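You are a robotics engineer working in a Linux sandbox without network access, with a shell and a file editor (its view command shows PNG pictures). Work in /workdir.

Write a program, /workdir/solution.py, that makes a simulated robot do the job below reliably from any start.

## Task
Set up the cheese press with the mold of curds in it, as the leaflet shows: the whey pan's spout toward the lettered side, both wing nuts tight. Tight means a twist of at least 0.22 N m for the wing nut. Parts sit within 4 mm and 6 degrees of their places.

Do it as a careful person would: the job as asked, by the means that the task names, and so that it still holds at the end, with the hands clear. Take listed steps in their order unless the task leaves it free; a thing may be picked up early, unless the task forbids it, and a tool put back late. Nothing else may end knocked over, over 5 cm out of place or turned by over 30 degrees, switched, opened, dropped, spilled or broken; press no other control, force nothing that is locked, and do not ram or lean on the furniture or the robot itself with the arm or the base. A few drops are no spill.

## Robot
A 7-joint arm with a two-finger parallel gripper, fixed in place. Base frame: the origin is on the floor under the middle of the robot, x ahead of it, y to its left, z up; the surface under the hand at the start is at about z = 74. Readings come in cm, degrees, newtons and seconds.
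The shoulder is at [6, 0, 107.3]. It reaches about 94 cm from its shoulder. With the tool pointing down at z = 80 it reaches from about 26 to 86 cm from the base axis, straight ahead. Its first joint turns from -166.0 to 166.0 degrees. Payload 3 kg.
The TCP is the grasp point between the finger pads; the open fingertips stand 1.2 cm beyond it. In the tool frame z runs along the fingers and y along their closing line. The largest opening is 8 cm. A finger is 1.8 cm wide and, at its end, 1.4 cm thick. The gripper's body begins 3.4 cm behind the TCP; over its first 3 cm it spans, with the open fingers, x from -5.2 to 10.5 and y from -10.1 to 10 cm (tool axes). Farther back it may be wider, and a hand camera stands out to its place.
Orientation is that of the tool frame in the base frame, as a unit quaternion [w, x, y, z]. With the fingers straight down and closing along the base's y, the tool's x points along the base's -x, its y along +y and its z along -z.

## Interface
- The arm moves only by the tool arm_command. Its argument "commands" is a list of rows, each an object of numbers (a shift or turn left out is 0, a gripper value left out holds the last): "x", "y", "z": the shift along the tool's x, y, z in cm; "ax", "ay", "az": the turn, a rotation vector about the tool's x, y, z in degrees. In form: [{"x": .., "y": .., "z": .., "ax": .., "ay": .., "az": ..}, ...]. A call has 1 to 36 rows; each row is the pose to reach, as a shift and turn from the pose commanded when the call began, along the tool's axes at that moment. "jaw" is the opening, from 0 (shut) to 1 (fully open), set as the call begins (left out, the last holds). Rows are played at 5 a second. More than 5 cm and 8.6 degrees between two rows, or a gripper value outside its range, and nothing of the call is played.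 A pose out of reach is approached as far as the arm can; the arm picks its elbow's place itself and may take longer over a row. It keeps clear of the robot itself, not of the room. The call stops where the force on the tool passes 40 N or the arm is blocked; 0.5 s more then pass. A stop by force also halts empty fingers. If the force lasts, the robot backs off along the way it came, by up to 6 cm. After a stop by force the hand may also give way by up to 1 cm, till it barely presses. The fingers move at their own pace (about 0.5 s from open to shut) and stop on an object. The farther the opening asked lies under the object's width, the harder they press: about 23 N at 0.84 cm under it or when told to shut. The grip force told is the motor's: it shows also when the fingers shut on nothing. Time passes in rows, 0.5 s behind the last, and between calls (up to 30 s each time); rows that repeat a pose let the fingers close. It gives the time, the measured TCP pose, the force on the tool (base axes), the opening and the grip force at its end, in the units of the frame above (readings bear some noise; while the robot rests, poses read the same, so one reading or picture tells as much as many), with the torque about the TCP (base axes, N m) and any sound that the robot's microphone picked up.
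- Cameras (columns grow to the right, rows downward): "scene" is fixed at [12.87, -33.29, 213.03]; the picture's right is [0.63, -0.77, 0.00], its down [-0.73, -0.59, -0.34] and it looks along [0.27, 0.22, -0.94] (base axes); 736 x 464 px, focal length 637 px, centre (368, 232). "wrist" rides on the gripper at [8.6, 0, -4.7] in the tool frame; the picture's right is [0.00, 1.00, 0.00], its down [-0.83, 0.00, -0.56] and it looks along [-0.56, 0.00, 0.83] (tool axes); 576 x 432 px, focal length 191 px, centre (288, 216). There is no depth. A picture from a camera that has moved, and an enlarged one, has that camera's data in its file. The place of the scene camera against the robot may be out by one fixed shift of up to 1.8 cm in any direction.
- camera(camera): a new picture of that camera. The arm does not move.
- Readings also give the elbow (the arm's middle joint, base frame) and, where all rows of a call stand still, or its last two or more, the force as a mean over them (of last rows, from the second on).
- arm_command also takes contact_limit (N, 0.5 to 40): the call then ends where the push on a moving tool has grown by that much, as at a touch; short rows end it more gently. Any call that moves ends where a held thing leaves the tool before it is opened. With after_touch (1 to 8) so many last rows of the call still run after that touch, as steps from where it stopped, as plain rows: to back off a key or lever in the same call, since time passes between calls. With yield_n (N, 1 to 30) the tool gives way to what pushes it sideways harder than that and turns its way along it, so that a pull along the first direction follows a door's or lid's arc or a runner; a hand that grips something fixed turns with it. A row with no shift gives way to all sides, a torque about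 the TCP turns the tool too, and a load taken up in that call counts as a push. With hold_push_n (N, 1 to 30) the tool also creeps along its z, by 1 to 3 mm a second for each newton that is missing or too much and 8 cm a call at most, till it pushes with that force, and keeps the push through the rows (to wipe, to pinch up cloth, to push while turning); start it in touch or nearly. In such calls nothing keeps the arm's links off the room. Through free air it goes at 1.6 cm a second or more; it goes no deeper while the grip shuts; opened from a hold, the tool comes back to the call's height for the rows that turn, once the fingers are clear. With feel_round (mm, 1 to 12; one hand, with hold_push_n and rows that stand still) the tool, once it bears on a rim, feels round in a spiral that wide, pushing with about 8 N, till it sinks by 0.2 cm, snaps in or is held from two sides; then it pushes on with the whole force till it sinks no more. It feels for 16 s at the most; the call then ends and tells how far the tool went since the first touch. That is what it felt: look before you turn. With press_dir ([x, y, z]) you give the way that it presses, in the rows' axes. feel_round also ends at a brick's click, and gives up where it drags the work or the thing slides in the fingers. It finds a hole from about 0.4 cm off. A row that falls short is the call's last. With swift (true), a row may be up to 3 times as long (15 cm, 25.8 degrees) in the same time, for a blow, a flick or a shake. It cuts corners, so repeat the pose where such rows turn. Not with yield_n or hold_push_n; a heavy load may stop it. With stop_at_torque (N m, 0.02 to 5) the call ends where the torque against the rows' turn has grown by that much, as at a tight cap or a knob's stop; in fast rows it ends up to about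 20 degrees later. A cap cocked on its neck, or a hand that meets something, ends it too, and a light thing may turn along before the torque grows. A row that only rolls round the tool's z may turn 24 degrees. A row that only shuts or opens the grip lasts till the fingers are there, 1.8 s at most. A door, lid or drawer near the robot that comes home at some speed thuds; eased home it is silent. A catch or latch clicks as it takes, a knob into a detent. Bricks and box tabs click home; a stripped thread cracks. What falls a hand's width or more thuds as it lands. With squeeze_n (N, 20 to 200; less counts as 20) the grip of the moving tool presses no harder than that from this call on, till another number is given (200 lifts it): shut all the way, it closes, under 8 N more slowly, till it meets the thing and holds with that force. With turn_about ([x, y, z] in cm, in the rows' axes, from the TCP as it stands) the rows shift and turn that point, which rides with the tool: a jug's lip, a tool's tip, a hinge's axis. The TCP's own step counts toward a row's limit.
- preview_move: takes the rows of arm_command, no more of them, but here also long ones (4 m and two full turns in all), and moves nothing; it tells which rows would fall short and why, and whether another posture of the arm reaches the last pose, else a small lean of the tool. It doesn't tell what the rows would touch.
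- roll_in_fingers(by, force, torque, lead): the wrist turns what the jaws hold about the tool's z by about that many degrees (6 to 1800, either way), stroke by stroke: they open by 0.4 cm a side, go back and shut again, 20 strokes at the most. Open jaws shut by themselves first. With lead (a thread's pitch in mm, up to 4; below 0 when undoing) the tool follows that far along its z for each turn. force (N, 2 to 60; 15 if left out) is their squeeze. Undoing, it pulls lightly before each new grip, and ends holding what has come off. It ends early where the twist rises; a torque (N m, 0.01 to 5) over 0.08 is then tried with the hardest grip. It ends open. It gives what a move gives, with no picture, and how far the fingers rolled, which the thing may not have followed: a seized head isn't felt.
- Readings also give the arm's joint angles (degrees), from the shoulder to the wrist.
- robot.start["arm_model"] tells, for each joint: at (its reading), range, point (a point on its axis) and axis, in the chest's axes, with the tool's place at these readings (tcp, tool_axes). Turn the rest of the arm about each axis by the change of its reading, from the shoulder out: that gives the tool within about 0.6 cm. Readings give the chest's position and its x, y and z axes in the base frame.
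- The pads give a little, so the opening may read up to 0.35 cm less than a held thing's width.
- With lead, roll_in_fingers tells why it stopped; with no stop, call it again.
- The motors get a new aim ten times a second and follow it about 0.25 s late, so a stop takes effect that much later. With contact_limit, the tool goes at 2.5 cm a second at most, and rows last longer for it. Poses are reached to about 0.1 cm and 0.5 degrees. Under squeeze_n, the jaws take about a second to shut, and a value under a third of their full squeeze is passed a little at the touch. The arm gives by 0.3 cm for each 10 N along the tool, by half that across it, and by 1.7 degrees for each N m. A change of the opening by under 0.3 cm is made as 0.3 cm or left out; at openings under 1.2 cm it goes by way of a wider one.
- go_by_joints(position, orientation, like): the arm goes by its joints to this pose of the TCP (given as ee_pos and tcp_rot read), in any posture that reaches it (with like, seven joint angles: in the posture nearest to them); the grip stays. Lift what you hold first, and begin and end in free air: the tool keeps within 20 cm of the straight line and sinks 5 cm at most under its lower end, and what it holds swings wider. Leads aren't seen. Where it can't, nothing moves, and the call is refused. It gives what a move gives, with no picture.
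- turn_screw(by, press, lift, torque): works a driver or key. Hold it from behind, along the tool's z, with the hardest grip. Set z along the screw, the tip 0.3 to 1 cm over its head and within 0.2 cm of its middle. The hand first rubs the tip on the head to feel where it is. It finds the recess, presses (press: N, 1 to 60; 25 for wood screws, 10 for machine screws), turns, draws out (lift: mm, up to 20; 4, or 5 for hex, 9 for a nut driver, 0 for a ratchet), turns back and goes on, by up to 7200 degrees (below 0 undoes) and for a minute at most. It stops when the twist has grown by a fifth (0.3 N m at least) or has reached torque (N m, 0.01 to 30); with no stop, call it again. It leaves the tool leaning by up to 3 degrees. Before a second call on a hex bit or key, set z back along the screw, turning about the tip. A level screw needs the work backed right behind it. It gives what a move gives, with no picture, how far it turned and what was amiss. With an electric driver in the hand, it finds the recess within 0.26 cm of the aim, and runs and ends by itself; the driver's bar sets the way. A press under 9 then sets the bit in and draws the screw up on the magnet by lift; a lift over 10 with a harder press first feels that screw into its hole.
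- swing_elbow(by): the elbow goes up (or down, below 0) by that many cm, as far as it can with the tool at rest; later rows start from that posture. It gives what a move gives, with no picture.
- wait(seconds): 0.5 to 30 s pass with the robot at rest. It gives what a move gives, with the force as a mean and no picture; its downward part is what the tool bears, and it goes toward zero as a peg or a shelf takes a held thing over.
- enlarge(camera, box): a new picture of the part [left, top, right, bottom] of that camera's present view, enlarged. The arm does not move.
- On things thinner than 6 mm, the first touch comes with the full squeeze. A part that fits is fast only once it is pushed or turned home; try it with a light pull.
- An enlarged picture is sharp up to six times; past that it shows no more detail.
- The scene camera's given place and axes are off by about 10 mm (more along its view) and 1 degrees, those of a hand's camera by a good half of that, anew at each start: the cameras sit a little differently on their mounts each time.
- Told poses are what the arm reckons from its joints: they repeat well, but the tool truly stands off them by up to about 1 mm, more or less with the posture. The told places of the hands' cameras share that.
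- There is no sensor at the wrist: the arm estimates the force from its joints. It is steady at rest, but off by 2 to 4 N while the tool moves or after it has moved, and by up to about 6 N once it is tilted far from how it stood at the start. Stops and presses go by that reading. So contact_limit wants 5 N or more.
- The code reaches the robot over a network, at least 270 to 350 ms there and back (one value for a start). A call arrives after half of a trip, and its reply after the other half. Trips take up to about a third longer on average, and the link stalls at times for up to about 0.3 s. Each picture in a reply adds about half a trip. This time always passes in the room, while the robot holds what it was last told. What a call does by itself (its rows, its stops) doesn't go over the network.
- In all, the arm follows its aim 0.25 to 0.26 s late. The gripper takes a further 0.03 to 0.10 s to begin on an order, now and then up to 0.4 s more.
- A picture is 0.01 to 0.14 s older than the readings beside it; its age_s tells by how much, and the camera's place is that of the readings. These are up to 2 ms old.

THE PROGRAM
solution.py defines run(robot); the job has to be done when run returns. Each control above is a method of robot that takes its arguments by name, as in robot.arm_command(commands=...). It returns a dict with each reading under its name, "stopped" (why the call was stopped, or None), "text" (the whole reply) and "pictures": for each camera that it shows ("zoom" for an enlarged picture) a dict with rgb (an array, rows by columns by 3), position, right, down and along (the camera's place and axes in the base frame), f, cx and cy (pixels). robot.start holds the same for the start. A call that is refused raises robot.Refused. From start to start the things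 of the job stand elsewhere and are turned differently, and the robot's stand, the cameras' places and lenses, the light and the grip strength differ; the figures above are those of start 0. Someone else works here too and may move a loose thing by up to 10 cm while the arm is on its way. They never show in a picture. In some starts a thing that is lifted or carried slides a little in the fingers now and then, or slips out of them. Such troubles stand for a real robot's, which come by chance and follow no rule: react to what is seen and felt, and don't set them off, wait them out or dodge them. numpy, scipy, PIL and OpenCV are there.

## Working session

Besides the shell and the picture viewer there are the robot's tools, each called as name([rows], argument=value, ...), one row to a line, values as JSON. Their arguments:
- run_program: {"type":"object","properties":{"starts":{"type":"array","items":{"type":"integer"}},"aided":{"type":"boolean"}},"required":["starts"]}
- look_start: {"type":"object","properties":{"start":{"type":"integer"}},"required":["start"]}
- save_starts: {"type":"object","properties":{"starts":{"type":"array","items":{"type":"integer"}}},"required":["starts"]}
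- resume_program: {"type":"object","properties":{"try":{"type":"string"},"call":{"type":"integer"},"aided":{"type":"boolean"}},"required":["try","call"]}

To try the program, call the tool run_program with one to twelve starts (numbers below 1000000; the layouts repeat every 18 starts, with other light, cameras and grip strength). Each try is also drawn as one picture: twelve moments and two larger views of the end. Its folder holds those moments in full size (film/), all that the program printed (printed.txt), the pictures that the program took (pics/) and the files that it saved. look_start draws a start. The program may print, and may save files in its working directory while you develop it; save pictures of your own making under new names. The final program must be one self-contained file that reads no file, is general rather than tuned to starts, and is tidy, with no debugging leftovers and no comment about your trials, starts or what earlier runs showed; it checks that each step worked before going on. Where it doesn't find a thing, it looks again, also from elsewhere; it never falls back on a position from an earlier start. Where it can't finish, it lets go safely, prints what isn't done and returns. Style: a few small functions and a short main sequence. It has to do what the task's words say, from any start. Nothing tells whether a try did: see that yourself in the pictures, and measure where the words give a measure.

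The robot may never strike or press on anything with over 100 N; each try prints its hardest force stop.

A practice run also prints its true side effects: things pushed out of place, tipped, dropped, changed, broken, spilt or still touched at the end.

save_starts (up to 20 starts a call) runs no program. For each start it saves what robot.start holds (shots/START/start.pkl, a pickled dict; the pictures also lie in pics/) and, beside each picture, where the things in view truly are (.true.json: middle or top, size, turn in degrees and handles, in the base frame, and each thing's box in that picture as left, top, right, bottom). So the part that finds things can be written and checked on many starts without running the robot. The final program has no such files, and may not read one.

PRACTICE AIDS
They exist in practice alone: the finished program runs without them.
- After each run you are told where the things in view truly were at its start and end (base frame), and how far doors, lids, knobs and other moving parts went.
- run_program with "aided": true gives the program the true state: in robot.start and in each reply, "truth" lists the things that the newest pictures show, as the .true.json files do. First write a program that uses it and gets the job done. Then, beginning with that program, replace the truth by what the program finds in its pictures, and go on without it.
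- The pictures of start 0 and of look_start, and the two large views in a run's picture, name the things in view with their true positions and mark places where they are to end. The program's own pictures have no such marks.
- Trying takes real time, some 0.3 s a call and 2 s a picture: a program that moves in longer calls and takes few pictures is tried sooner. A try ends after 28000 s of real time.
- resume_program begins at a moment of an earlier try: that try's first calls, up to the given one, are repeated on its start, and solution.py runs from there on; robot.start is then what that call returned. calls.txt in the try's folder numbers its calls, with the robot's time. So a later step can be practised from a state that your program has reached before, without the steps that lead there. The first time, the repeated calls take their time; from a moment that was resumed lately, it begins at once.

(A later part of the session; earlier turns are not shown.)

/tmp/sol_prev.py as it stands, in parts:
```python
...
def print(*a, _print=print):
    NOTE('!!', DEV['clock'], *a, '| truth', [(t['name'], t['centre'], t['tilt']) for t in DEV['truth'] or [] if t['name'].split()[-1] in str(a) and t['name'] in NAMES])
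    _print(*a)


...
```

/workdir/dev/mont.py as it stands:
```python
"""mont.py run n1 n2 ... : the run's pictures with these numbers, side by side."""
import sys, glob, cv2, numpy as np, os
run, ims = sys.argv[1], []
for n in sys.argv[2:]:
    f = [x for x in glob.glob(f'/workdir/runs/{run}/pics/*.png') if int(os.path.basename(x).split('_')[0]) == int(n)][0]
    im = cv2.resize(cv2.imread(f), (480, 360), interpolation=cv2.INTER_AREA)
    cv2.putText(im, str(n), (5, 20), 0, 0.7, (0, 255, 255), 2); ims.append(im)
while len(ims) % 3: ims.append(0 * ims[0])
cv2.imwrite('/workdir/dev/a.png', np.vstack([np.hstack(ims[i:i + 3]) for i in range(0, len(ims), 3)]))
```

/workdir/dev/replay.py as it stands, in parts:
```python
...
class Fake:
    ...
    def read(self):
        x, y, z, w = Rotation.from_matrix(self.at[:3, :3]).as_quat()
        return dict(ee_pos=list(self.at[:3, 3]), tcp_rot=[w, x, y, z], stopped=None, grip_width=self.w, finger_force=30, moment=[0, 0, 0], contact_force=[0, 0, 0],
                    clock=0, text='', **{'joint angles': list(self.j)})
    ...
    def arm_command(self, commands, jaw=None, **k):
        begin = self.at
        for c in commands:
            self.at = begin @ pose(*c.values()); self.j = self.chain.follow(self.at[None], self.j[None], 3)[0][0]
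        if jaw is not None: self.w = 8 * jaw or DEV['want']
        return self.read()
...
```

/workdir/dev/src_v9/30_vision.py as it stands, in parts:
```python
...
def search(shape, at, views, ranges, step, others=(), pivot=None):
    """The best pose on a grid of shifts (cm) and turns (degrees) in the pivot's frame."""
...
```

```bash
cd /workdir; cat dev/hook.py; cat dev/build.py; cat dev/main0.py dev/main8.py; cat dev/rep.py
```

```text
# ================================================================ development only
import pickle, time, base64, traceback
np.set_printoptions(precision=2, suppress=True, linewidth=200)
DEV = dict(all={}, calls=0, pics=0, truth=None, robot=None, job=None, clock=0)
NAMES = {'cheese press': PRESS, 'whey pan': PAN, 'cheese mold': MOLD, 'follower disc': FOLLOWER, 'pusher block': PUSHER,
         'pressure bar': PRESSURE_BAR, 'press spring': SPRING, 'top bar': TOP_BAR, 'wing nut': NUT}


def NOTE(*a):
    with open('log.txt', 'a') as f:
        f.write(' '.join(str(round(float(v), 2) if isinstance(v, (float, np.floating)) else v) for v in a) + '\n')


def true_pose(t):
    at = pose(*t['centre'][:2], t['foot_top_z'][0], rz=t['yaw'])
    return at @ pose(0, {'cheese press': -0.25, 'whey pan': 1.65}.get(t['name'], 0))


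class Spy:
    def __init__(self, robot):
        self._r, self.start, self.Refused = robot, robot.start, robot.Refused
        DEV['truth'] = robot.start.get('truth')

    def __getattr__(self, name):
        def call(**k):
            try:
                r = getattr(self._r, name)(**k)
            except self._r.Refused as e:
                NOTE('   REFUSED', name, e)
                raise
            DEV['calls'] += 1
            if r.get('truth'):
                DEV['truth'] = r['truth']
                DEV['all'].update({(t['name'], *np.round(t['centre'][:2])): t for t in r['truth']})
            if r.get('pictures'):
                DEV['pics'] += 1
                for p in r['pictures'].values():
                    p['n'] = DEV['pics']
            if 'ee_pos' in r:
                DEV['clock'], DEV['width'] = r['clock'], r['grip_width']
                o = {a: (round(b, 2) if isinstance(b, float) else b) for a, b in k.items() if a not in ('commands', 'position', 'orientation', 'like')}
                d = np.array(list(k['commands'][-1].values())) if 'commands' in k else ''
                NOTE(f"   #{DEV['calls']} {r['clock']:.0f}s", name[:3], len(k.get('commands', [])), d, o or '', '->', np.array(r['ee_pos']), 'F', np.array(r['contact_force']).round(1),
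                     'M', np.array(r['moment']), 'w', r['grip_width'], r['finger_force'], np.round(r['joint angles']).astype(int) if name == 'go_by_joints' or len(k.get('commands', [])) > 7 else round(r['joint angles'][6]),
                     (r['stopped'] or '').replace('the force on the tool changed by as much as was asked', 'TOUCH')[:60], [l for l in r['text'].split('\n') if ':' not in l[:45] or 'sound' in l or 'heard' in l] or '')
            return r
        return call


_view_init = View.__init__
def _vi(self, picture, mount, opening):
    _view_init(self, picture, mount, opening)
    self.n = picture.get('n', 0)
View.__init__ = _vi


def overlay(view, items, name):
    im = np.ascontiguousarray(view.rgb[..., ::-1]).copy()
    for shape, at, others in items:
        pts, _ = view.edges(shape, at, others, 250)
        for u, v in view.pixels(apply(at, pts)):
            cv2.circle(im, (int(u * 16), int(v * 16)), 12, (0, 255, 0), -1, cv2.LINE_AA, 4)
    cv2.imwrite(name, im)


_fit = fit
def fit(shape, at, views, spread=LEVEL, reach=0.3, others=(), pivot=None, mount=None):
    now, q = _fit(shape, at, views, spread, reach, others, pivot, mount)
    if DEV.get('quiet'):
        return now, q
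    name = next((n for n, k in NAMES.items() if k.shape is shape or any(f.name == k.name and f.shape is shape for f in FALLEN)), 'other')
    ts = [t for t in DEV['truth'] or [] if t['name'] == name]
    err = ''
    if ts:
        t = min(ts, key=lambda t: np.linalg.norm(true_pose(t)[:3, 3] - now[:3, 3]))
        err = ('err', now[:3, 3] - true_pose(t)[:3, 3], round(wrap(heading(now[:2, 0]) - t['yaw'], NAMES[name].period or 1e-9), 1), 'true tilt', t['tilt'])
    p = at if pivot is None else pivot
    NOTE(f' fit p{views[-1].n}', name, 'q', q, 'at', now[:3, 3], 'tilt', np.degrees(np.arccos(min(1, now[2, 2]))), 'moved', unpose(inv(p) @ now @ inv(at) @ p), *err,
         *(('mount', unpose(mount)) if mount is not None else ()))
    DEV['ov'] = DEV.get('ov', 0) + 1
    with open('fits.pkl', 'ab') as f:
        pickle.dump(dict(name=name, at=now, n=views[-1].n, width=DEV.get('width', 8), mount=inv(views[-1].told) @ views[-1].at, spread=spread, pivot=p, q=q), f)
    if DEV.get('overlays', q < 0.55): overlay(views[-1], [(shape, now, others)], f"ov{views[-1].n:03d}_{DEV['ov']:03d}_{name.split()[-1]}.jpg")
    return now, q


_sinit = Survey.__init__
def _si(self, views, known, *top):
    DEV['sv'] = DEV.get('sv', 0) + 1
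    pickle.dump(dict(views=[dict(jpg=cv2.imencode('.png', v.rgb)[1], told=v.told, at=v.at, f=v.f, centre=v.centre) for v in views], width=DEV.get('width', 8),
                     known=[(t.kind.name, t.at) for t in known], truth=list(DEV['all'].values())), open(f"sv{DEV['sv']}.pkl", 'wb'))
    NOTE(' SURVEY', DEV['sv'])
    _sinit(self, views, known, *top)
Survey.__init__ = _si
_find = Survey.find
def find(self, kind, *a):
    DEV['quiet'] = True
    thing = _find(self, kind, *a)
    DEV['quiet'] = False
    ts = [true_pose(t) for t in DEV['truth'] or [] if NAMES.get(t['name']) is kind]
    NOTE(' FIND', kind.name, f'LYING{FALLEN.index(thing.kind)}' if thing and thing.kind is not kind else '', *((thing.at[:2, 3], round(heading(thing.at[:2, 0])), 'err', min([np.linalg.norm(t[:2, 3] - thing.at[:2, 3]) for t in ts] + [99.0])) if thing else ('NONE',)), *(['TRUE', [(t['centre'], t['tilt']) for t in DEV['truth'] or [] if NAMES.get(t['name']) is kind], 0] if len(a) > 1 else []))
    return thing
Survey.find = find


def print(*a, _print=print):
    NOTE('!!', DEV['clock'], *a, '| truth', [(t['name'], t['centre'], t['tilt']) for t in DEV['truth'] or [] if t['name'].split()[-1] in str(a) and t['name'] in NAMES])
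    _print(*a)


def logged(name):
    inner = getattr(Job, name)
    def outer(self, *a):
        NOTE('>', name, *[f'{x.thing.kind.name} g{x.thing.kind.grips.index(x.grip)} {x.grip.use} cost {x.cost:.1f} sw {x.pick.swivel}' if isinstance(x, Plan) else x.name if isinstance(x, Kind) else '' for x in a])
        r = inner(self, *a)
        if name in ('find_parts', 'put', 'start_nut', 'run_down'):
            checkpoint(self, name + str(sum(t.seated for t in self.things)))
        return r
    setattr(Job, name, outer)
for _n in 'find_parts run_down reach rake tip park put start_nut recover seek tighten turn_nut withdraw'.split():
    if hasattr(Job, _n): logged(_n)


def checkpoint(job, tag):
    state = dict(mount=job.arm.mount, bias=job.arm.bias, scenery=job.scenery.astype(np.float16), top=np.packbits(job.top), things=[(t.kind.name + (str(FALLEN.index(t.kind)) if t.kind in FALLEN else ''), t.at, t.seated) for t in job.things],
                 held=job.things.index(job.held) if job.held else None, hold=job.hold, calls=DEV['calls'], at=job.arm.at, opening=job.opening,
                 start={k: v for k, v in job.arm.robot.start.items() if k in ('arm_model', 'chest position')}, f=job.arm.lens['f'])
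    pickle.dump(state, open(f'cp_{tag}.pkl', 'wb'))
    NOTE('== checkpoint', tag, 'call', DEV['calls'], 'clock', DEV['clock'], 'real', round(time.time() - DEV['t0']))


def restore(robot, blob):
    s = pickle.loads(base64.b64decode(blob))
    reading = robot.wait(seconds=0.5)
    robot.start = {**reading, **s['start'], 'pictures': robot.camera(camera='wrist')['pictures']}
    job = Job(robot)
    job.arm.mount[:], job.arm.bias, job.scenery, job.hold = s['mount'], s['bias'], s['scenery'].astype(float), s['hold']
    job.top, job.opening = np.unpackbits(s['top'])[:AWAY.size].reshape(AWAY.shape) > 0, s['opening']
    kinds = {k.name: k for k in [*NAMES.values(), LEAFLET]}
    kinds.update({k.name + str(n): k for n, k in enumerate(FALLEN)})
    job.things = [Thing(kinds[n], at, seated) for n, at, seated in s['things']]
    job.press = next(t for t in job.things if t.kind is PRESS)
    job.held = None if s['held'] is None else job.things[s['held']]
    return job


_run = run
def run(robot):
    DEV['t0'] = time.time()
    robot = Spy(robot)
    try:
        main(robot)
    except Exception:
        NOTE('!! CRASH', traceback.format_exc())
        print('CRASH', traceback.format_exc()[-120:])
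    pickle.dump(DEV['truth'], open('truth_end.pkl', 'wb'))


def carry_on(job, steps=STEPS, tighten=True):
    try:
        for step in steps:
            job.insist(job.install, f'the {step[0].name} is not in its place', step)
        if tighten:
            job.insist(job.tighten, 'the wing nuts are not tight')
        print('DONE')
    except Trouble as trouble:
        print(f'Not done: {trouble}.')
    job.withdraw()
"""build.py [main.py [checkpoint.pkl]] : solution.py from the sources, with the development hook if a main is given."""
import sys, glob, base64
text = ''.join(open(f).read() for f in sorted(glob.glob('/workdir/dev/src/*.py')))
if len(sys.argv) > 1:
    text += open('/workdir/dev/hook.py').read()
    if len(sys.argv) > 2:
        text += '\nBLOB = %r\n' % base64.b64encode(open(sys.argv[2], 'rb').read())
    text += '\n' + open(sys.argv[1]).read()
else:
    text = ''.join(l for l in text.splitlines(True) if 'NOTE(' not in l)
open('/workdir/solution.py', 'w').write(text)
compile(text, 'solution.py', 'exec')
print(text.count('\n'), 'lines')
main = _run
def main(robot):
    job = restore(robot, BLOB)
    carry_on(job)
"""rep.py run-prefix : short report of each try's log."""
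import sys, glob, re
for d in sorted(glob.glob(f'/workdir/runs/{sys.argv[1]}*')):
    try: L = open(d + '/log.txt').read().split('\n')
    except FileNotFoundError: print(d, 'no log'); continue
    n = int(d.split('start')[1])
    print('==', d.split('/')[-1], 'layout', n % 18, 'real', [l.split()[-1] for l in L if 'checkpoint' in l][-1:])
    print('   seats', ' '.join(l.split()[-1] for l in L if l.startswith('seat')), '| twists', ' '.join('%s@%s' % tuple(l.split()[1:]) for l in L if l.startswith('twist') and float(l.split()[1]) > 0.17),
          '| strokes', sum(l.startswith('twist') for l in L), '| parks', sum(l.startswith('> park') for l in L), 'rakes', sum(l.startswith('> rake') for l in L),
          '| seeks', [l[7:].strip() for l in L if l.startswith('> seek')])
    for l in L:
        if l.startswith('!!') and 'both wing' not in l: print('  ', l.replace('; the commanded pose is now the measured one', '').replace('| truth []', '')[:190])
        if 'FIND' in l and ('LYING' in l or ('err' in l and 'leaflet' not in l and float(l.split()[-1]) > 1)): print('  ', l[:120])
        if re.search(r'crack|thud|REFUSED', l): print('   SOUND', l[:12], l[-90:])
```

```bash
cd /workdir; sed -n 55,150p runs/058_start145/calls.txt | awk '{printf "%s:%s:%s ", $1, $2, $4} END {print ""}'; ls runs/058_start145/pics | sed -n 80,170p | grep png | tr '\n' ' '
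```

```text
55:108.5:go_by_joints 56:110.2:arm_command 57:110.5:enlarge 58:111.2:enlarge 59:121.0:arm_command 60:121.3:enlarge 61:124.0:arm_command 62:126.0:arm_command 63:127.4:arm_command 64:128.8:arm_command 65:129.2:enlarge 66:132.5:arm_command 67:140.6:arm_command 68:143.8:arm_command 69:145.3:go_by_joints 70:145.6:enlarge 71:146.5:enlarge 72:156.9:arm_command 73:157.2:camera 74:157.7:enlarge 75:159.6:arm_command 76:161.8:arm_command 77:163.2:arm_command 78:164.8:arm_command 79:165.1:camera 80:165.7:enlarge 81:168.6:arm_command 82:174.0:arm_command 83:176.0:go_by_joints 84:177.4:arm_command 85:177.7:enlarge 86:185.4:arm_command 87:185.7:enlarge 88:188.1:arm_command 89:190.1:arm_command 90:191.2:arm_command 91:192.7:arm_command 92:193.0:enlarge 93:196.3:arm_command 94:200.8:arm_command 95:202.3:go_by_joints 96:202.6:enlarge 97:204.5:arm_command 98:205.9:arm_command 99:207.1:arm_command 100:209.3:arm_command 101:210.5:arm_command 102:210.8:enlarge 103:216.9:arm_command 104:217.2:enlarge 105:218.7:arm_command 106:220.5:arm_command 107:222.9:arm_command 108:223.2:camera 109:223.7:enlarge 110:224.2:enlarge 111:224.7:enlarge 112:225.2:enlarge 113:225.6:enlarge 114:226.1:enlarge 115:238.9:arm_command 116:240.7:go_by_joints 117:241.9:arm_command 118:242.2:enlarge 119:249.9:arm_command 120:250.2:enlarge 121:252.8:arm_command 122:254.7:arm_command 123:256.1:arm_command 124:257.5:arm_command 125:257.8:enlarge 126:261.1:arm_command 127:266.2:arm_command 128:267.9:go_by_joints 129:269.7:go_by_joints 130:271.2:go_by_joints 131:272.9:go_by_joints 132:273.2:enlarge 133:274.0:enlarge 134:283.6:arm_command 135:283.9:camera 136:284.5:enlarge 137:286.3:arm_command 138:288.8:arm_command 139:290.2:arm_command 140:291.8:arm_command 141:292.1:camera 142:292.7:enlarge 143:294.9:arm_command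 144:296.6:go_by_joints 145:300.5:arm_command 146:301.9:arm_command 147:302.2:enlarge 148:311.6:arm_command 149:311.9:enlarge 150:314.3:arm_command 
069_zoom.png 072_zoom.png 078_zoom.png 084_zoom.png 085_zoom.png 088_wrist.png 089_zoom.png 094_wrist.png 096_zoom.png 102_zoom.png 105_zoom.png 110_zoom.png 115_zoom.png 122_zoom.png 124_zoom.png 129_wrist.png 130_zoom.png 131_zoom.png 132_zoom.png 133_zoom.png 134_zoom.png 135_zoom.png 140_zoom.png 142_zoom.png 148_zoom.png 156_zoom.png 157_zoom.png 160_wrist.png 161_zoom.png 166_wrist.png 167_zoom.png 173_zoom.png 175_zoom.png 181_zoom.png 185_zoom.png 186_zoom.png 189_wrist.png 190_zoom.png 195_wrist.png 196_zoom.png 202_zoom.png 204_zoom.png 210_zoom.png 214_zoom.png 215_zoom.png 217_wrist.png 
```

View /workdir/runs/058_start145/film.png

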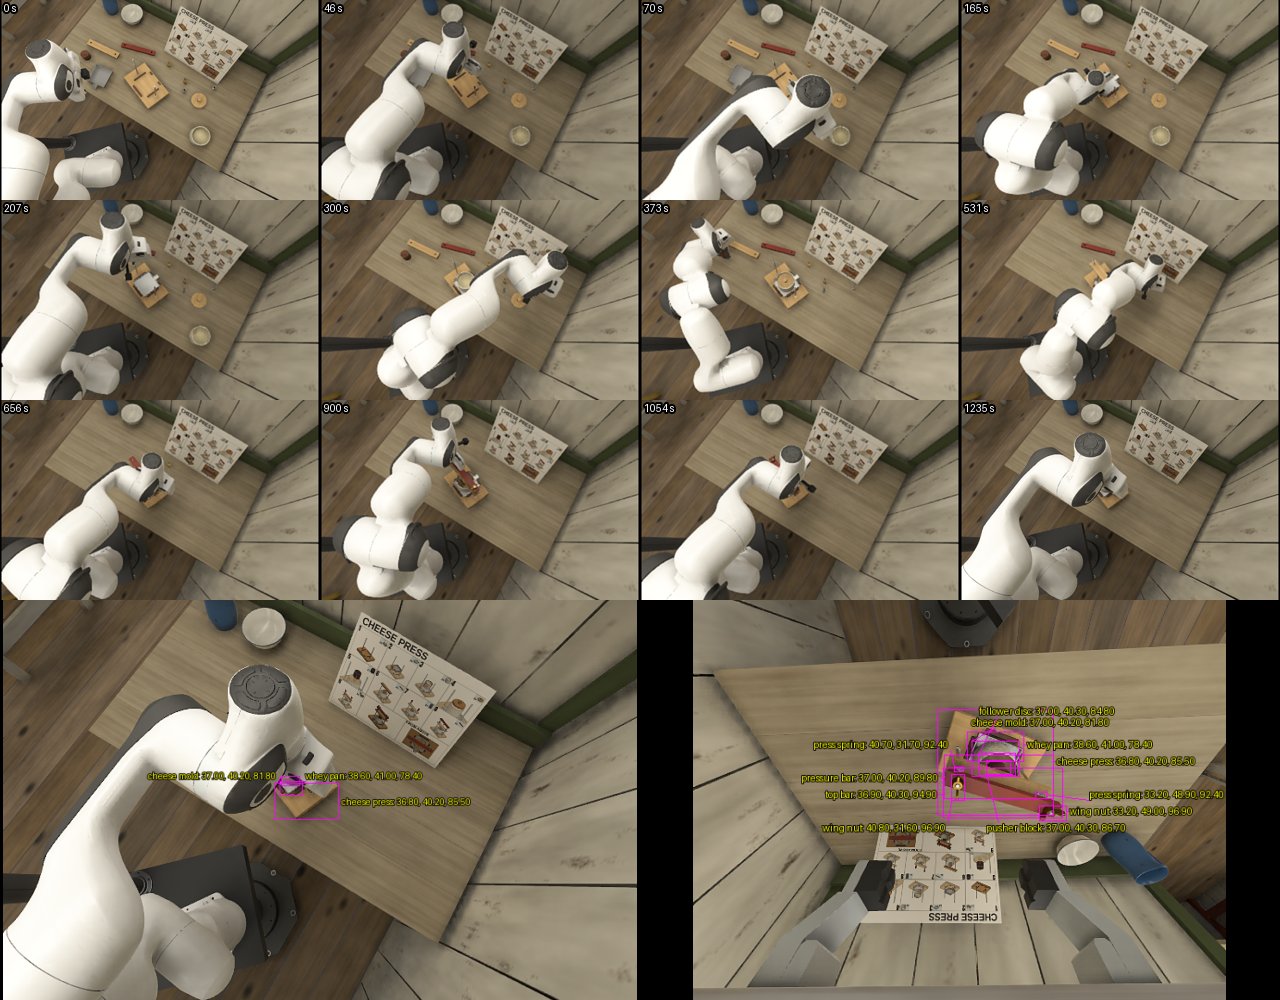

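```bash
cd /workdir; python3 dev/mont.py 058_start145 102 105 110 115 122 124 129 140 142; sed -n 90,102p runs/058_start145/calls.txt
```

```text
90 191.2 s arm_command
91 192.7 s arm_command
92 193.0 s enlarge
93 196.3 s arm_command
94 200.8 s arm_command
95 202.3 s go_by_joints
96 202.6 s enlarge
97 204.5 s arm_command
98 205.9 s arm_command
99 207.1 s arm_command
100 209.3 s arm_command
101 210.5 s arm_command
102 210.8 s enlarge
```

View /workdir/dev/a.png

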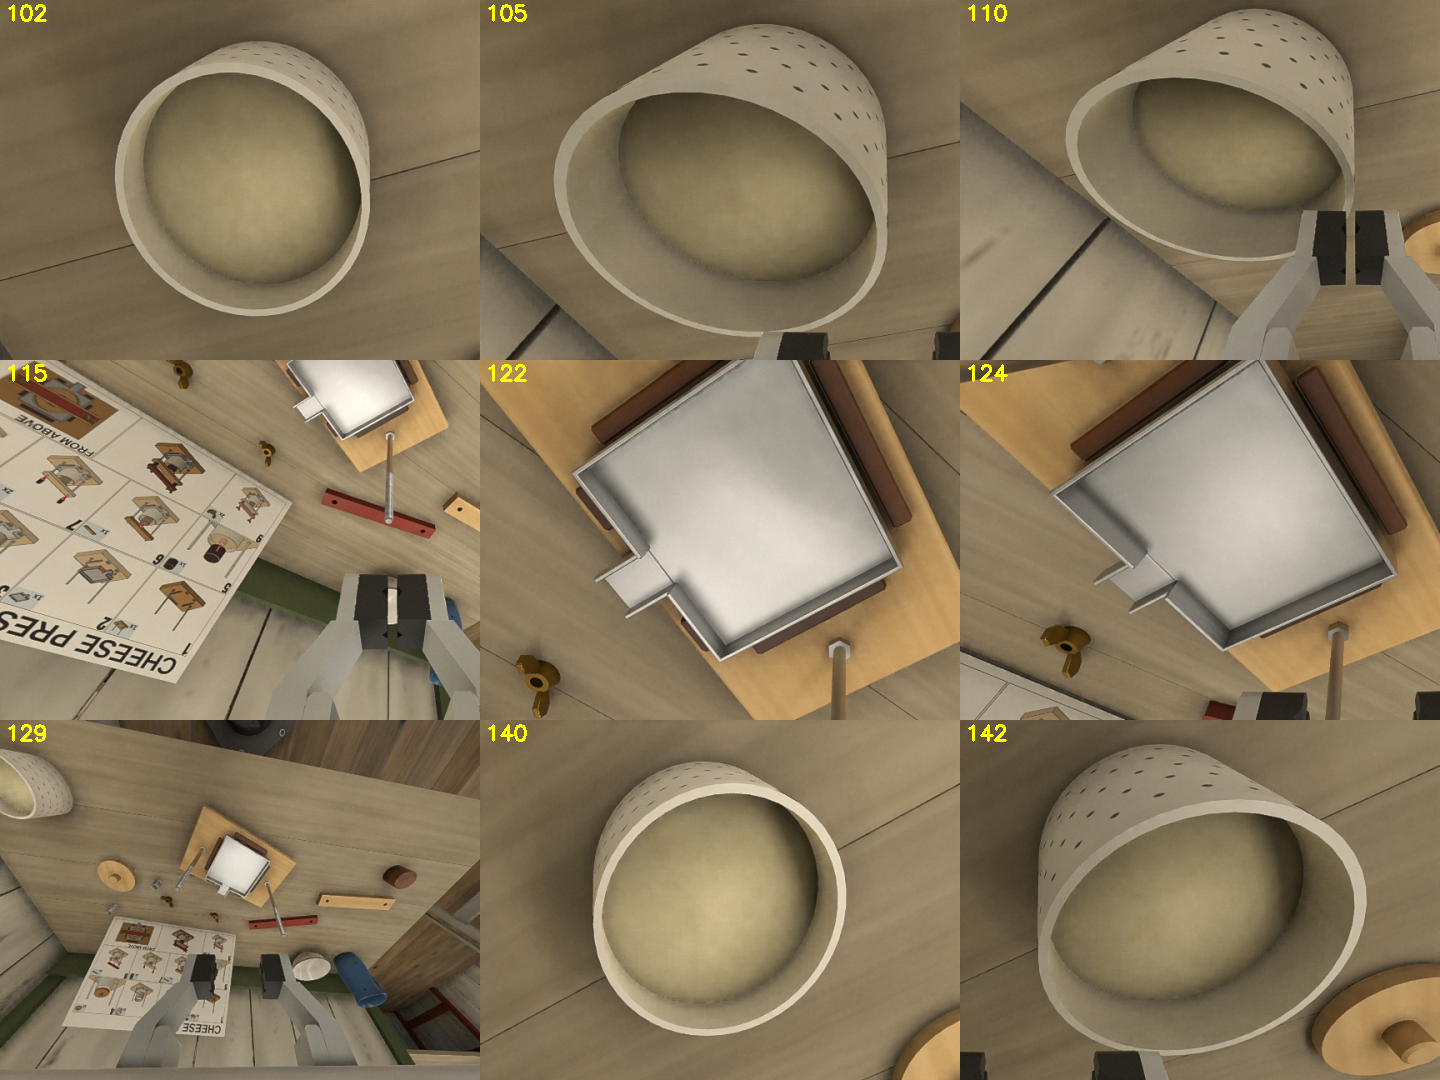

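```bash
cd /workdir; awk 'NR>1{printf "%s:%.1f%s ", $1, $2-p, substr($4,1,1)} {p=$2} END {print ""}' runs/058_start145/calls.txt | cut -c1000-; echo; grep -h -o "F \[[^]]*\].*" runs/05[146]_*/log.txt runs/061_*/log.txt | grep -i "40 N\|passed\|force on the tool pass" | head; grep -l -i "passed 40\|over 40" runs/*/log.txt | tail
```

```text
1.4a 125:0.3e 126:3.3a 127:5.1a 128:1.7g 129:1.8g 130:1.5g 131:1.7g 132:0.3e 133:0.8e 134:9.6a 135:0.3c 136:0.6e 137:1.8a 138:2.5a 139:1.4a 140:1.6a 141:0.3c 142:0.6e 143:2.2a 144:1.7g 145:3.9a 146:1.4a 147:0.3e 148:9.4a 149:0.3e 150:2.4a 151:2.1a 152:1.4a 153:1.4a 154:0.3e 155:3.2a 156:3.9a 157:1.2g 158:0.3e 159:0.7e 160:7.5a 161:0.3c 162:0.5e 163:1.8a 164:3.0a 165:1.4a 166:1.6a 167:0.3c 168:0.6e 169:2.2a 170:4.9a 171:1.7g 172:1.4a 173:0.3e 174:9.0a 175:0.3e 176:2.5a 177:2.0a 178:1.9a 179:1.4a 180:0.4e 181:3.1a 182:5.1a 183:1.6g 184:0.3e 185:0.7e 186:7.2a 187:0.4c 188:0.5e 189:1.6a 190:2.4a 191:1.5a 192:1.6a 193:0.3c 194:0.6e 195:1.9a 196:4.7a 197:1.3g 198:1.4a 199:0.4e 200:10.0a 201:0.3e 202:2.5a 203:2.0a 204:1.4a 205:1.4a 206:0.3c 207:3.3a 208:4.5a 209:0.3c 210:0.8e 211:2.0a 212:0.3e 213:2.0a 214:2.6a 215:0.3e 216:0.5c 217:1.9a 218:5.9a 219:1.4a 220:1.7a 221:0.4c 222:0.5e 223:2.5a 224:4.7a 225:1.5g 226:1.5a 227:0.3e 228:9.1a 229:0.3e 230:2.4a 231:2.0a 232:1.5a 233:1.4a 234:0.3e 235:3.2a 236:4.1a 237:1.3g 238:0.3e 239:0.7e 240:2.8a 241:0.3e 242:0.5e 243:1.9a 244:4.6a 245:1.4a 246:1.6a 247:0.3e 248:0.6e 249:1.8a 250:2.7a 251:1.2a 252:0.3e 253:9.3a 254:0.3e 255:2.4a 256:1.9a 257:1.5a 258:1.4a 259:0.3e 260:3.2a 261:3.4a 262:1.3g 263:0.3e 264:0.7e 265:2.9a 266:0.3e 267:0.5e 268:1.8a 269:4.6a 270:1.5a 271:1.6a 272:0.3e 273:0.5e 274:1.6a 275:4.5a 276:1.2a 277:0.3e 278:10.2a 279:0.3e 280:2.5a 281:1.8a 282:1.4a 283:1.5a 284:0.3c 285:3.3a 286:3.2a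 287:0.3c 288:0.8e 289:2.9a 290:0.3e 291:0.6c 292:1.8a 293:3.2a 294:1.4a 295:1.7a 296:0.3e 297:0.5e 298:1.6a 299:6.5a 300:1.4a 301:0.3e 302:9.7a 303:0.4e 304:2.6a 305:1.8a 306:1.9a 307:1.4a 308:0.3e 309:3.2a 310:2.9a 311:0.3e 312:0.8e 313:2.6a 314:1.0a 315:0.4e 316:3.0a 317:0.3e 318:0.5e 319:2.0a 320:1.9a 321:4.8a 322:1.4a 323:0.3e 324:0.7e 325:2.0a 326:1.0a 327:2.4a 328:2.3a 329:1.4a 330:0.3e 331:3.4a 332:1.1a 333:2.2a 334:4.6a 335:1.4a 336:0.3e 337:3.4a 338:1.1a 339:2.2a 340:4.6a 341:1.4a 342:0.3e 343:3.4a 344:1.0a 345:2.8a 346:4.4a 347:1.4a 348:0.3e 349:3.4a 350:1.1a 351:2.7a 352:4.6a 353:1.4a 354:0.3e 355:3.5a 356:1.0a 357:2.9a 358:4.7a 359:1.4a 360:0.3e 361:3.4a 362:1.0a 363:2.8a 364:4.6a 365:1.4a 366:0.3e 367:3.4a 368:1.1a 369:2.7a 370:4.6a 371:1.4a 372:0.3e 373:3.4a 374:1.1a 375:2.2a 376:4.6a 377:1.5a 378:1.4a 379:2.9a 380:1.7g 381:1.2a 382:0.3e 383:9.8a 384:0.3e 385:2.5a 386:1.8a 387:2.1a 388:1.4a 389:0.3e 390:3.2a 391:1.8g 392:3.1a 393:1.3g 394:1.3g 395:1.2g 396:1.3g 397:0.3e 398:0.7e 399:2.7a 400:1.0a 401:0.3e 402:2.9a 403:0.3e 404:0.5e 405:2.0a 406:1.8a 407:4.8a 408:1.4a 409:0.3e 410:0.8e 411:2.0a 412:1.0a 413:2.2a 414:2.2a 415:1.4a 416:0.4e 417:3.4a 418:1.0a 419:2.9a 420:4.7a 421:1.4a 422:0.3e 423:3.4a 424:1.0a 425:3.0a 426:4.6a 427:1.4a 428:0.3e 429:3.4a 430:1.2a 431:2.4a 432:4.6a 433:1.4a 434:0.3e 435:3.4a 436:1.1a 437:2.9a 438:5.8a 439:1.5a 440:0.2e 441:3.5a 442:1.0a 443:2.9a 444:4.5a 445:1.4a 446:0.3e 447:3.4a 448:1.0a 449:2.9a 450:4.6a 451:1.5a 452:0.3e 453:3.5a 454:1.0a 455:2.9a 456:5.4a 457:1.4a 458:0.4e 459:3.4a 460:1.0a 461:2.9a 462:4.5a 463:1.4a 464:0.3e 465:3.4a 466:1.0a 467:2.7a 468:8.0a 469:7.9a 470:1.4a 471:1.6a 472:6.4a 473:1.2a 474:0.4e 475:0.5e 476:3.6a 477:0.3e 478:1.8a 479:1.0a 480:2.2a 481:8.0a 482:7.8a 483:1.5a 484:1.4a 485:7.9a 486:1.2a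 487:0.3e 488:0.5e 489:3.6a 490:0.3e 491:1.8a 492:1.0a 493:2.2a 494:8.1a 495:7.8a 496:1.4a 497:1.4a 498:6.5a 499:1.5g 500:1.2a 501:0.4e 502:0.5e 503:3.6a 504:0.3e 505:1.8a 506:1.0a 507:2.9a 508:5.9a 509:5.6a 510:5.6a 511:1.4a 512:1.7a 513:7.9a 514:1.3g 515:1.2a 516:0.3e 517:0.6e 518:3.6a 519:0.3e 520:1.9a 521:1.0a 522:2.2a 523:7.8a 524:9.0a 525:1.5a 526:1.4a 527:6.5a 528:1.6g 529:1.2a 530:0.3e 531:0.6e 532:3.5a 533:0.4e 534:1.7a 535:1.1a 536:2.7a 537:8.0a 538:7.8a 539:1.2a 540:1.3a 541:1.4a 542:1.4a 543:7.9a 544:1.4g 545:1.2a 546:0.4e 547:0.5e 548:3.5a 549:0.4e 550:1.7a 551:1.1a 552:2.9a 553:5.8a 554:4.4a 555:1.2a 556:1.3a 557:1.4a 558:1.4a 559:2.7a 560:1.2a 561:0.3e 562:0.5e 563:3.6a 564:0.4e 565:2.0a 566:1.0a 567:2.7a 568:3.0a 569:1.3a 570:1.4a 571:1.2a 572:1.4a 573:6.1a 574:1.3g 

F [-0.5  0.9  1.8] M [-0.15  0.08  0.08] w 0.3 26.1 88 stopped in row 5: the force on the tool passed its limit at  
```

```bash
cd /workdir; python3 - <<'E'
import re,glob,numpy as np
for d in sorted(glob.glob('runs/05[146]_*')+glob.glob('runs/061_*')):
    try: L=open(d+'/log.txt').read().split('\n')
    except: continue
    ctx=''
    for l in L:
        if l.startswith('>'): ctx=l
        m=re.search(r' F \[([^\]]*)\]',l)
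        if m:
            f=np.array(m.group(1).split(),float)
            if np.linalg.norm(f)>24 or re.search(r'force (on the tool )?(pass|went|rose|limit)|blocked|too hard',l): print(d[5:],ctx[:30],l[:230])
E
```

```text
051_start109 > put     #78 167s arm 5 [-0.35 -0.01  1.66  0.    0.   -0.  ] {'contact_limit': 7} -> [31.68 37.9  79.79] F [-0.5  0.9  1.8] M [-0.15  0.08  0.08] w 0.3 26.1 88 stopped in row 5: the force on the tool passed its limit at  
054_start122 > put     #78 163s arm 5 [ 0.35 -0.04  1.66  0.   -0.    0.  ] {'contact_limit': 7} -> [45.19  0.39 80.57] F [ 1.7  2.7 -1.1] M [-0.21  0.24 -0.06] w 0.29 24.2 13 stopped in row 4: the arm was blocked; the commanded pose is ['the forearm
054_start122 > put     #84 170s arm 5 [ 0.35 -0.04  1.66  0.   -0.    0.  ] {'contact_limit': 7} -> [45.17  0.43 80.55] F [ 3.2  2.2 -0.9] M [-0.18  0.4   0.07] w 0.29 23.5 13 stopped in row 4: the arm was blocked; the commanded pose is ['the forearm
054_start122 > put     #90 177s arm 5 [ 0.35 -0.04  1.66 -0.    0.   -0.  ] {'contact_limit': 7} -> [45.04  0.47 80.37] F [-0.1  1.   0.5] M [-0.03  0.24  0.05] w 0.27 24.1 12 stopped in row 5: the arm was blocked; the commanded pose is ['the forearm
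054_start122 > put     #96 185s arm 5 [ 0.39 -0.03  1.65 -0.    0.   -0.  ] {'contact_limit': 7} -> [45.53  0.38 80.8 ] F [ 3.3 -0.3 -1.6] M [ 0.01  0.25 -0.02] w 0.27 24.4 12 stopped in row 3: the arm was blocked (forearm on something  ['the forearm
```

```bash
cd /workdir; cat > solution.py <<'E'
def run(robot):
    print(robot.start['text'][:600])
E
```

```text
(no output)
```

resume_program(try="058_start145", call=138)

```text
start 145: the program ran to its end; ended at 289 s after 0 calls; force stops 1, the hardest at 51 N; side effects: curd mold is still touched; picture: runs/063_start145/film.png
truly, at the start (base frame, cm): cheese press middle [36.8, 40.2, 85.5], turned 114.0 degrees; whey pan middle [8.3, 52.9, 75.0], turned -37.0 degrees; cheese mold middle [59.9, 2.0, 78.1], turned -78.0 degrees; follower disc middle [66.6, 23.0, 75.6], turned -134.0 degrees; pusher block middle [2.7, 70.4, 76.2], turned -10.0 degrees; pressure bar middle [14.6, 72.9, 74.9], turned 139.0 degrees; press spring middle [59.3, 31.2, 75.7], turned 116.0 degrees; press spring middle [78.1, 28.3, 75.7], turned 149.0 degrees; top bar middle [37.4, 67.0, 74.8], turned 149.0 degrees; wing nut middle [54.6, 50.8, 75.2], turned 83.0 degrees; wing nut middle [61.9, 37.0, 75.2], turned 87.0 degrees
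truly, at the end (base frame, cm): cheese press middle [36.8, 40.2, 85.5], turned 114.0 degrees; whey pan middle [38.6, 41.0, 78.4], turned 113.0 degrees; cheese mold middle [37.0, 40.3, 81.9], turned 24.0 degrees; follower disc middle [66.6, 23.0, 75.6], turned -134.0 degrees; pusher block middle [2.7, 70.4, 76.2], turned -10.0 degrees; pressure bar middle [14.6, 72.9, 74.9], turned 139.0 degrees; press spring middle [59.3, 31.2, 75.7], turned 116.0 degrees; press spring middle [78.1, 28.3, 75.7], turned 149.0 degrees; top bar middle [37.4, 67.0, 74.8], turned 149.0 degrees; wing nut middle [54.6, 50.8, 75.2], turned 83.0 degrees; wing nut middle [61.9, 37.0, 75.2], turned 87.0 degrees; leaflet middle [75.1, 52.6, 87.3], turned -49.0 degrees
clock: 288.8
ee_pos: [41.65, 42.22, 85.27]
tcp_rot: [0.002, 0.836, -0.548, -0.004]
contact_force: [0.2, 0.9, -1.4]
moment: [0.0, -0.29, 0.02]
grip_width: 0.39
finger_force: 33.7
joint angles: [27.4, 22.4, 21.7, 126.4, -14.0, 33.7, -54.1]
elbow: [21.61, 11.49, 133.61]
joints allow a turn about the tool's z of: [220.0, -180.0]
chest position: [-0.0, 0.02, 107.3]
chest axes: [[1.0, 0.0, 0.0], [0.0, 1.0, 0.0], [0.0, 0.0, 1.0]]
stops so far: 1, the hardest at 51 N
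stopped in row 7: the force on the tool changed by as much as was asked; the commanded pose now lies on the row's line, as far along as
```

resume_program(try="058_start145", call=76)

```text
start 145: the program ran to its end; ended at 162 s after 0 calls; force stops 0; side effects: curd pan is still touched; picture: runs/064_start145/film.png
truly, at the start (base frame, cm): cheese press middle [36.8, 40.2, 85.5], turned 114.0 degrees; whey pan middle [8.3, 52.9, 75.0], turned -37.0 degrees; cheese mold middle [59.9, 2.0, 78.1], turned -78.0 degrees; follower disc middle [66.6, 23.0, 75.6], turned -134.0 degrees; pusher block middle [2.7, 70.4, 76.2], turned -10.0 degrees; pressure bar middle [14.6, 72.9, 74.9], turned 139.0 degrees; press spring middle [59.3, 31.2, 75.7], turned 116.0 degrees; press spring middle [78.1, 28.3, 75.7], turned 149.0 degrees; top bar middle [37.4, 67.0, 74.8], turned 149.0 degrees; wing nut middle [54.6, 50.8, 75.2], turned 83.0 degrees; wing nut middle [61.9, 37.0, 75.2], turned 87.0 degrees
truly, at the end (base frame, cm): cheese press middle [36.8, 40.2, 85.5], turned 114.0 degrees; whey pan middle [38.6, 41.0, 78.4], turned 113.0 degrees; cheese mold middle [59.9, 2.0, 78.1], turned -78.0 degrees; follower disc middle [66.6, 23.0, 75.6], turned -134.0 degrees; pusher block middle [2.7, 70.4, 76.2], turned -10.0 degrees; pressure bar middle [14.6, 72.9, 74.9], turned 139.0 degrees; press spring middle [59.3, 31.2, 75.7], turned 116.0 degrees; press spring middle [78.1, 28.3, 75.7], turned 149.0 degrees; top bar middle [37.4, 67.0, 74.8], turned 149.0 degrees; wing nut middle [54.6, 50.8, 75.2], turned 83.0 degrees; wing nut middle [61.9, 37.0, 75.2], turned 87.0 degrees
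clock: 161.8
ee_pos: [31.61, 38.01, 79.72]
tcp_rot: [-0.081, 0.549, 0.83, 0.064]
contact_force: [-0.5, -0.9, 1.3]
moment: [0.01, 0.02, 0.07]
grip_width: 0.27
finger_force: 33.7
joint angles: [49.6, 18.6, 9.1, 146.0, 38.2, 10.1, 87.7]
elbow: [16.61, 14.39, 134.61]
joints allow a turn about the tool's z of: [40.0, -360.0]
chest position: [-0.0, 0.02, 107.3]
chest axes: [[1.0, 0.0, 0.0], [0.0, 1.0, 0.0], [0.0, 0.0, 1.0]]
stopped in row 5: the force on the tool changed by as much as was asked; the commanded pose now lies on the row's line, as far along as the tool got
```

resume_program(try="058_start145", call=101)

```text
start 145: the program ran to its end; ended at 211 s after 0 calls; force stops 1, the hardest at 51 N; side effects: none; picture: runs/065_start145/film.png
truly, at the start (base frame, cm): cheese press middle [36.8, 40.2, 85.5], turned 114.0 degrees; whey pan middle [8.3, 52.9, 75.0], turned -37.0 degrees; cheese mold middle [59.9, 2.0, 78.1], turned -78.0 degrees; follower disc middle [66.6, 23.0, 75.6], turned -134.0 degrees; pusher block middle [2.7, 70.4, 76.2], turned -10.0 degrees; pressure bar middle [14.6, 72.9, 74.9], turned 139.0 degrees; press spring middle [59.3, 31.2, 75.7], turned 116.0 degrees; press spring middle [78.1, 28.3, 75.7], turned 149.0 degrees; top bar middle [37.4, 67.0, 74.8], turned 149.0 degrees; wing nut middle [54.6, 50.8, 75.2], turned 83.0 degrees; wing nut middle [61.9, 37.0, 75.2], turned 87.0 degrees
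truly, at the end (base frame, cm): cheese press middle [36.8, 40.2, 85.5], turned 114.0 degrees; whey pan middle [38.6, 41.0, 78.4], turned 113.0 degrees; cheese mold middle [59.9, 2.0, 78.1], turned -75.0 degrees; follower disc middle [66.6, 23.0, 75.6], turned -134.0 degrees; pusher block middle [2.7, 70.4, 76.2], turned -10.0 degrees; pressure bar middle [14.6, 72.9, 74.9], turned 139.0 degrees; press spring middle [59.3, 31.2, 75.7], turned 116.0 degrees; press spring middle [78.1, 28.3, 75.7], turned 149.0 degrees; top bar middle [37.4, 67.0, 74.8], turned 149.0 degrees; wing nut middle [54.6, 50.8, 75.2], turned 83.0 degrees; wing nut middle [61.9, 37.0, 75.2], turned 87.0 degrees
clock: 210.5
ee_pos: [32.02, 40.79, 103.65]
tcp_rot: [0.0, -0.669, 0.743, 0.0]
contact_force: [0.3, -1.0, 1.5]
mean force: [0.31, -1.05, 1.54]
moment: [0.17, -0.04, 0.01]
grip_width: 2.61
finger_force: 0.1
joint angles: [55.5, -8.6, 1.9, 133.8, 0.4, 54.8, -26.8]
elbow: [7.7, 3.0, 139.79]
joints allow a turn about the tool's z of: [150.0, -180.0]
chest position: [-0.0, 0.02, 107.3]
chest axes: [[1.0, 0.0, 0.0], [0.0, 1.0, 0.0], [0.0, 0.0, 1.0]]
stops so far: 1, the hardest at 51 N
```

resume_program(try="058_start145", call=91)

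```text
start 145: the program ran to its end; ended at 193 s after 0 calls; force stops 1, the hardest at 51 N; side effects: none; picture: runs/066_start145/film.png
truly, at the start (base frame, cm): cheese press middle [36.8, 40.2, 85.5], turned 114.0 degrees; whey pan middle [8.3, 52.9, 75.0], turned -37.0 degrees; cheese mold middle [59.9, 2.0, 78.1], turned -78.0 degrees; follower disc middle [66.6, 23.0, 75.6], turned -134.0 degrees; pusher block middle [2.7, 70.4, 76.2], turned -10.0 degrees; pressure bar middle [14.6, 72.9, 74.9], turned 139.0 degrees; press spring middle [59.3, 31.2, 75.7], turned 116.0 degrees; press spring middle [78.1, 28.3, 75.7], turned 149.0 degrees; top bar middle [37.4, 67.0, 74.8], turned 149.0 degrees; wing nut middle [54.6, 50.8, 75.2], turned 83.0 degrees; wing nut middle [61.9, 37.0, 75.2], turned 87.0 degrees
truly, at the end (base frame, cm): cheese press middle [36.8, 40.2, 85.5], turned 114.0 degrees; whey pan middle [38.6, 41.0, 78.4], turned 113.0 degrees; cheese mold middle [59.9, 2.0, 78.1], turned -75.0 degrees; follower disc middle [66.6, 23.0, 75.6], turned -134.0 degrees; pusher block middle [2.7, 70.4, 76.2], turned -10.0 degrees; pressure bar middle [14.6, 72.9, 74.9], turned 139.0 degrees; press spring middle [59.3, 31.2, 75.7], turned 116.0 degrees; press spring middle [78.1, 28.3, 75.7], turned 149.0 degrees; top bar middle [37.4, 67.0, 74.8], turned 149.0 degrees; wing nut middle [54.6, 50.8, 75.2], turned 83.0 degrees; wing nut middle [61.9, 37.0, 75.2], turned 87.0 degrees
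clock: 192.7
ee_pos: [57.4, 6.43, 84.69]
tcp_rot: [0.0, -0.258, 0.966, 0.001]
contact_force: [0.6, -0.2, -0.5]
moment: [-0.09, 0.03, -0.12]
grip_width: 0.31
finger_force: 0.1
joint angles: [14.7, 17.4, -7.1, 133.9, 4.7, 29.0, -26.1]
elbow: [22.91, 3.39, 135.01]
joints allow a turn about the tool's z of: [180.0, -230.0]
chest position: [-0.0, 0.02, 107.3]
chest axes: [[1.0, 0.0, 0.0], [0.0, 1.0, 0.0], [0.0, 0.0, 1.0]]
stops so far: 1, the hardest at 51 N
```

resume_program(try="058_start145", call=90)

```text
start 145: the program ran to its end; ended at 191 s after 0 calls; force stops 1, the hardest at 51 N; side effects: curd mold is still touched; picture: runs/067_start145/film.png
truly, at the start (base frame, cm): cheese press middle [36.8, 40.2, 85.5], turned 114.0 degrees; whey pan middle [8.3, 52.9, 75.0], turned -37.0 degrees; cheese mold middle [59.9, 2.0, 78.1], turned -78.0 degrees; follower disc middle [66.6, 23.0, 75.6], turned -134.0 degrees; pusher block middle [2.7, 70.4, 76.2], turned -10.0 degrees; pressure bar middle [14.6, 72.9, 74.9], turned 139.0 degrees; press spring middle [59.3, 31.2, 75.7], turned 116.0 degrees; press spring middle [78.1, 28.3, 75.7], turned 149.0 degrees; top bar middle [37.4, 67.0, 74.8], turned 149.0 degrees; wing nut middle [54.6, 50.8, 75.2], turned 83.0 degrees; wing nut middle [61.9, 37.0, 75.2], turned 87.0 degrees
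truly, at the end (base frame, cm): cheese press middle [36.8, 40.2, 85.5], turned 114.0 degrees; whey pan middle [38.6, 41.0, 78.4], turned 113.0 degrees; cheese mold middle [59.9, 2.1, 78.1], turned -77.0 degrees; follower disc middle [66.6, 23.0, 75.6], turned -134.0 degrees; pusher block middle [2.7, 70.4, 76.2], turned -10.0 degrees; pressure bar middle [14.6, 72.9, 74.9], turned 139.0 degrees; press spring middle [59.3, 31.2, 75.7], turned 116.0 degrees; press spring middle [78.1, 28.3, 75.7], turned 149.0 degrees; top bar middle [37.4, 67.0, 74.8], turned 149.0 degrees; wing nut middle [54.6, 50.8, 75.2], turned 83.0 degrees; wing nut middle [61.9, 37.0, 75.2], turned 87.0 degrees
clock: 191.2
ee_pos: [57.31, 6.4, 81.59]
tcp_rot: [0.0, -0.258, 0.966, 0.001]
contact_force: [0.1, -0.5, 1.9]
mean force: [0.55, -0.81, 3.47]
moment: [0.19, 0.04, -0.03]
grip_width: 0.35
finger_force: 2.0
joint angles: [14.2, 21.7, -6.5, 133.5, 5.9, 25.1, -27.0]
elbow: [24.9, 3.8, 133.59]
joints allow a turn about the tool's z of: [180.0, -230.0]
chest position: [-0.0, 0.02, 107.3]
chest axes: [[1.0, 0.0, 0.0], [0.0, 1.0, 0.0], [0.0, 0.0, 1.0]]
stops so far: 1, the hardest at 51 N
stopped in row 1: the force on the tool passed its limit at 51 N (the readings are from after the stop); the comma
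```

```bash
cd /workdir; cat > solution.py <<'E'
def run(robot):
    rows = [dict(x=0), dict(x=0)]
    for sq in (60, 200, 60, 40, 200, 100):
        for jaw in (0, 2.6 / 8):
            r = robot.arm_command(commands=rows, jaw=jaw, squeeze_n=sq)
            print(sq, jaw, r['clock'], r['grip_width'], r['finger_force'], r['contact_force'], (r['stopped'] or '')[:70])
E
```

```text
(no output)
```

resume_program(try="058_start145", call=89)

```text
start 145: the program ran to its end; ended at 207 s after 12 calls; force stops 1, the hardest at 51 N; side effects: none; picture: runs/068_start145/film.png
truly, at the start (base frame, cm): cheese press middle [36.8, 40.2, 85.5], turned 114.0 degrees; whey pan middle [8.3, 52.9, 75.0], turned -37.0 degrees; cheese mold middle [59.9, 2.0, 78.1], turned -78.0 degrees; follower disc middle [66.6, 23.0, 75.6], turned -134.0 degrees; pusher block middle [2.7, 70.4, 76.2], turned -10.0 degrees; pressure bar middle [14.6, 72.9, 74.9], turned 139.0 degrees; press spring middle [59.3, 31.2, 75.7], turned 116.0 degrees; press spring middle [78.1, 28.3, 75.7], turned 149.0 degrees; top bar middle [37.4, 67.0, 74.8], turned 149.0 degrees; wing nut middle [54.6, 50.8, 75.2], turned 83.0 degrees; wing nut middle [61.9, 37.0, 75.2], turned 87.0 degrees
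truly, at the end (base frame, cm): cheese press middle [36.8, 40.2, 85.5], turned 114.0 degrees; whey pan middle [38.6, 41.0, 78.4], turned 113.0 degrees; cheese mold middle [60.0, 2.1, 78.1], turned -76.0 degrees; follower disc middle [66.6, 23.0, 75.6], turned -134.0 degrees; pusher block middle [2.7, 70.4, 76.2], turned -10.0 degrees; pressure bar middle [14.6, 72.9, 74.9], turned 139.0 degrees; press spring middle [59.3, 31.2, 75.7], turned 116.0 degrees; press spring middle [78.1, 28.3, 75.7], turned 149.0 degrees; top bar middle [37.4, 67.0, 74.8], turned 149.0 degrees; wing nut middle [54.6, 50.8, 75.2], turned 83.0 degrees; wing nut middle [61.9, 37.0, 75.2], turned 87.0 degrees
60 0 191.2 0.35 1.5 [0.1, -0.5, 1.9] stopped in row 1: the force on the tool passed its limit at 51 N (the 
60 0.325 192.7 2.57 0.0 [0.8, -0.9, 1.8] 
200 0 194.1 0.35 34.7 [0.6, -1.0, 1.8] 
200 0.325 195.5 2.65 0.1 [0.9, -0.9, 1.8] 
60 0 196.9 0.35 33.9 [1.3, -1.1, 1.8] 
60 0.325 198.4 2.65 0.1 [0.8, -0.9, 1.8] 
40 0 199.8 0.35 33.9 [-0.4, -0.6, 3.3] 
40 0.325 201.2 2.65 0.0 [0.9, -0.9, 1.7] 
200 0 202.6 0.35 33.8 [1.6, -0.7, 1.8] 
200 0.325 204.0 2.65 0.0 [0.1, -0.4, 1.3] 
100 0 205.4 0.31 34.2 [-0.7, -0.5, 1.1] 
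100 0.325 206.9 2.61 0.0 [0.1, -0.3, 1.1]
```

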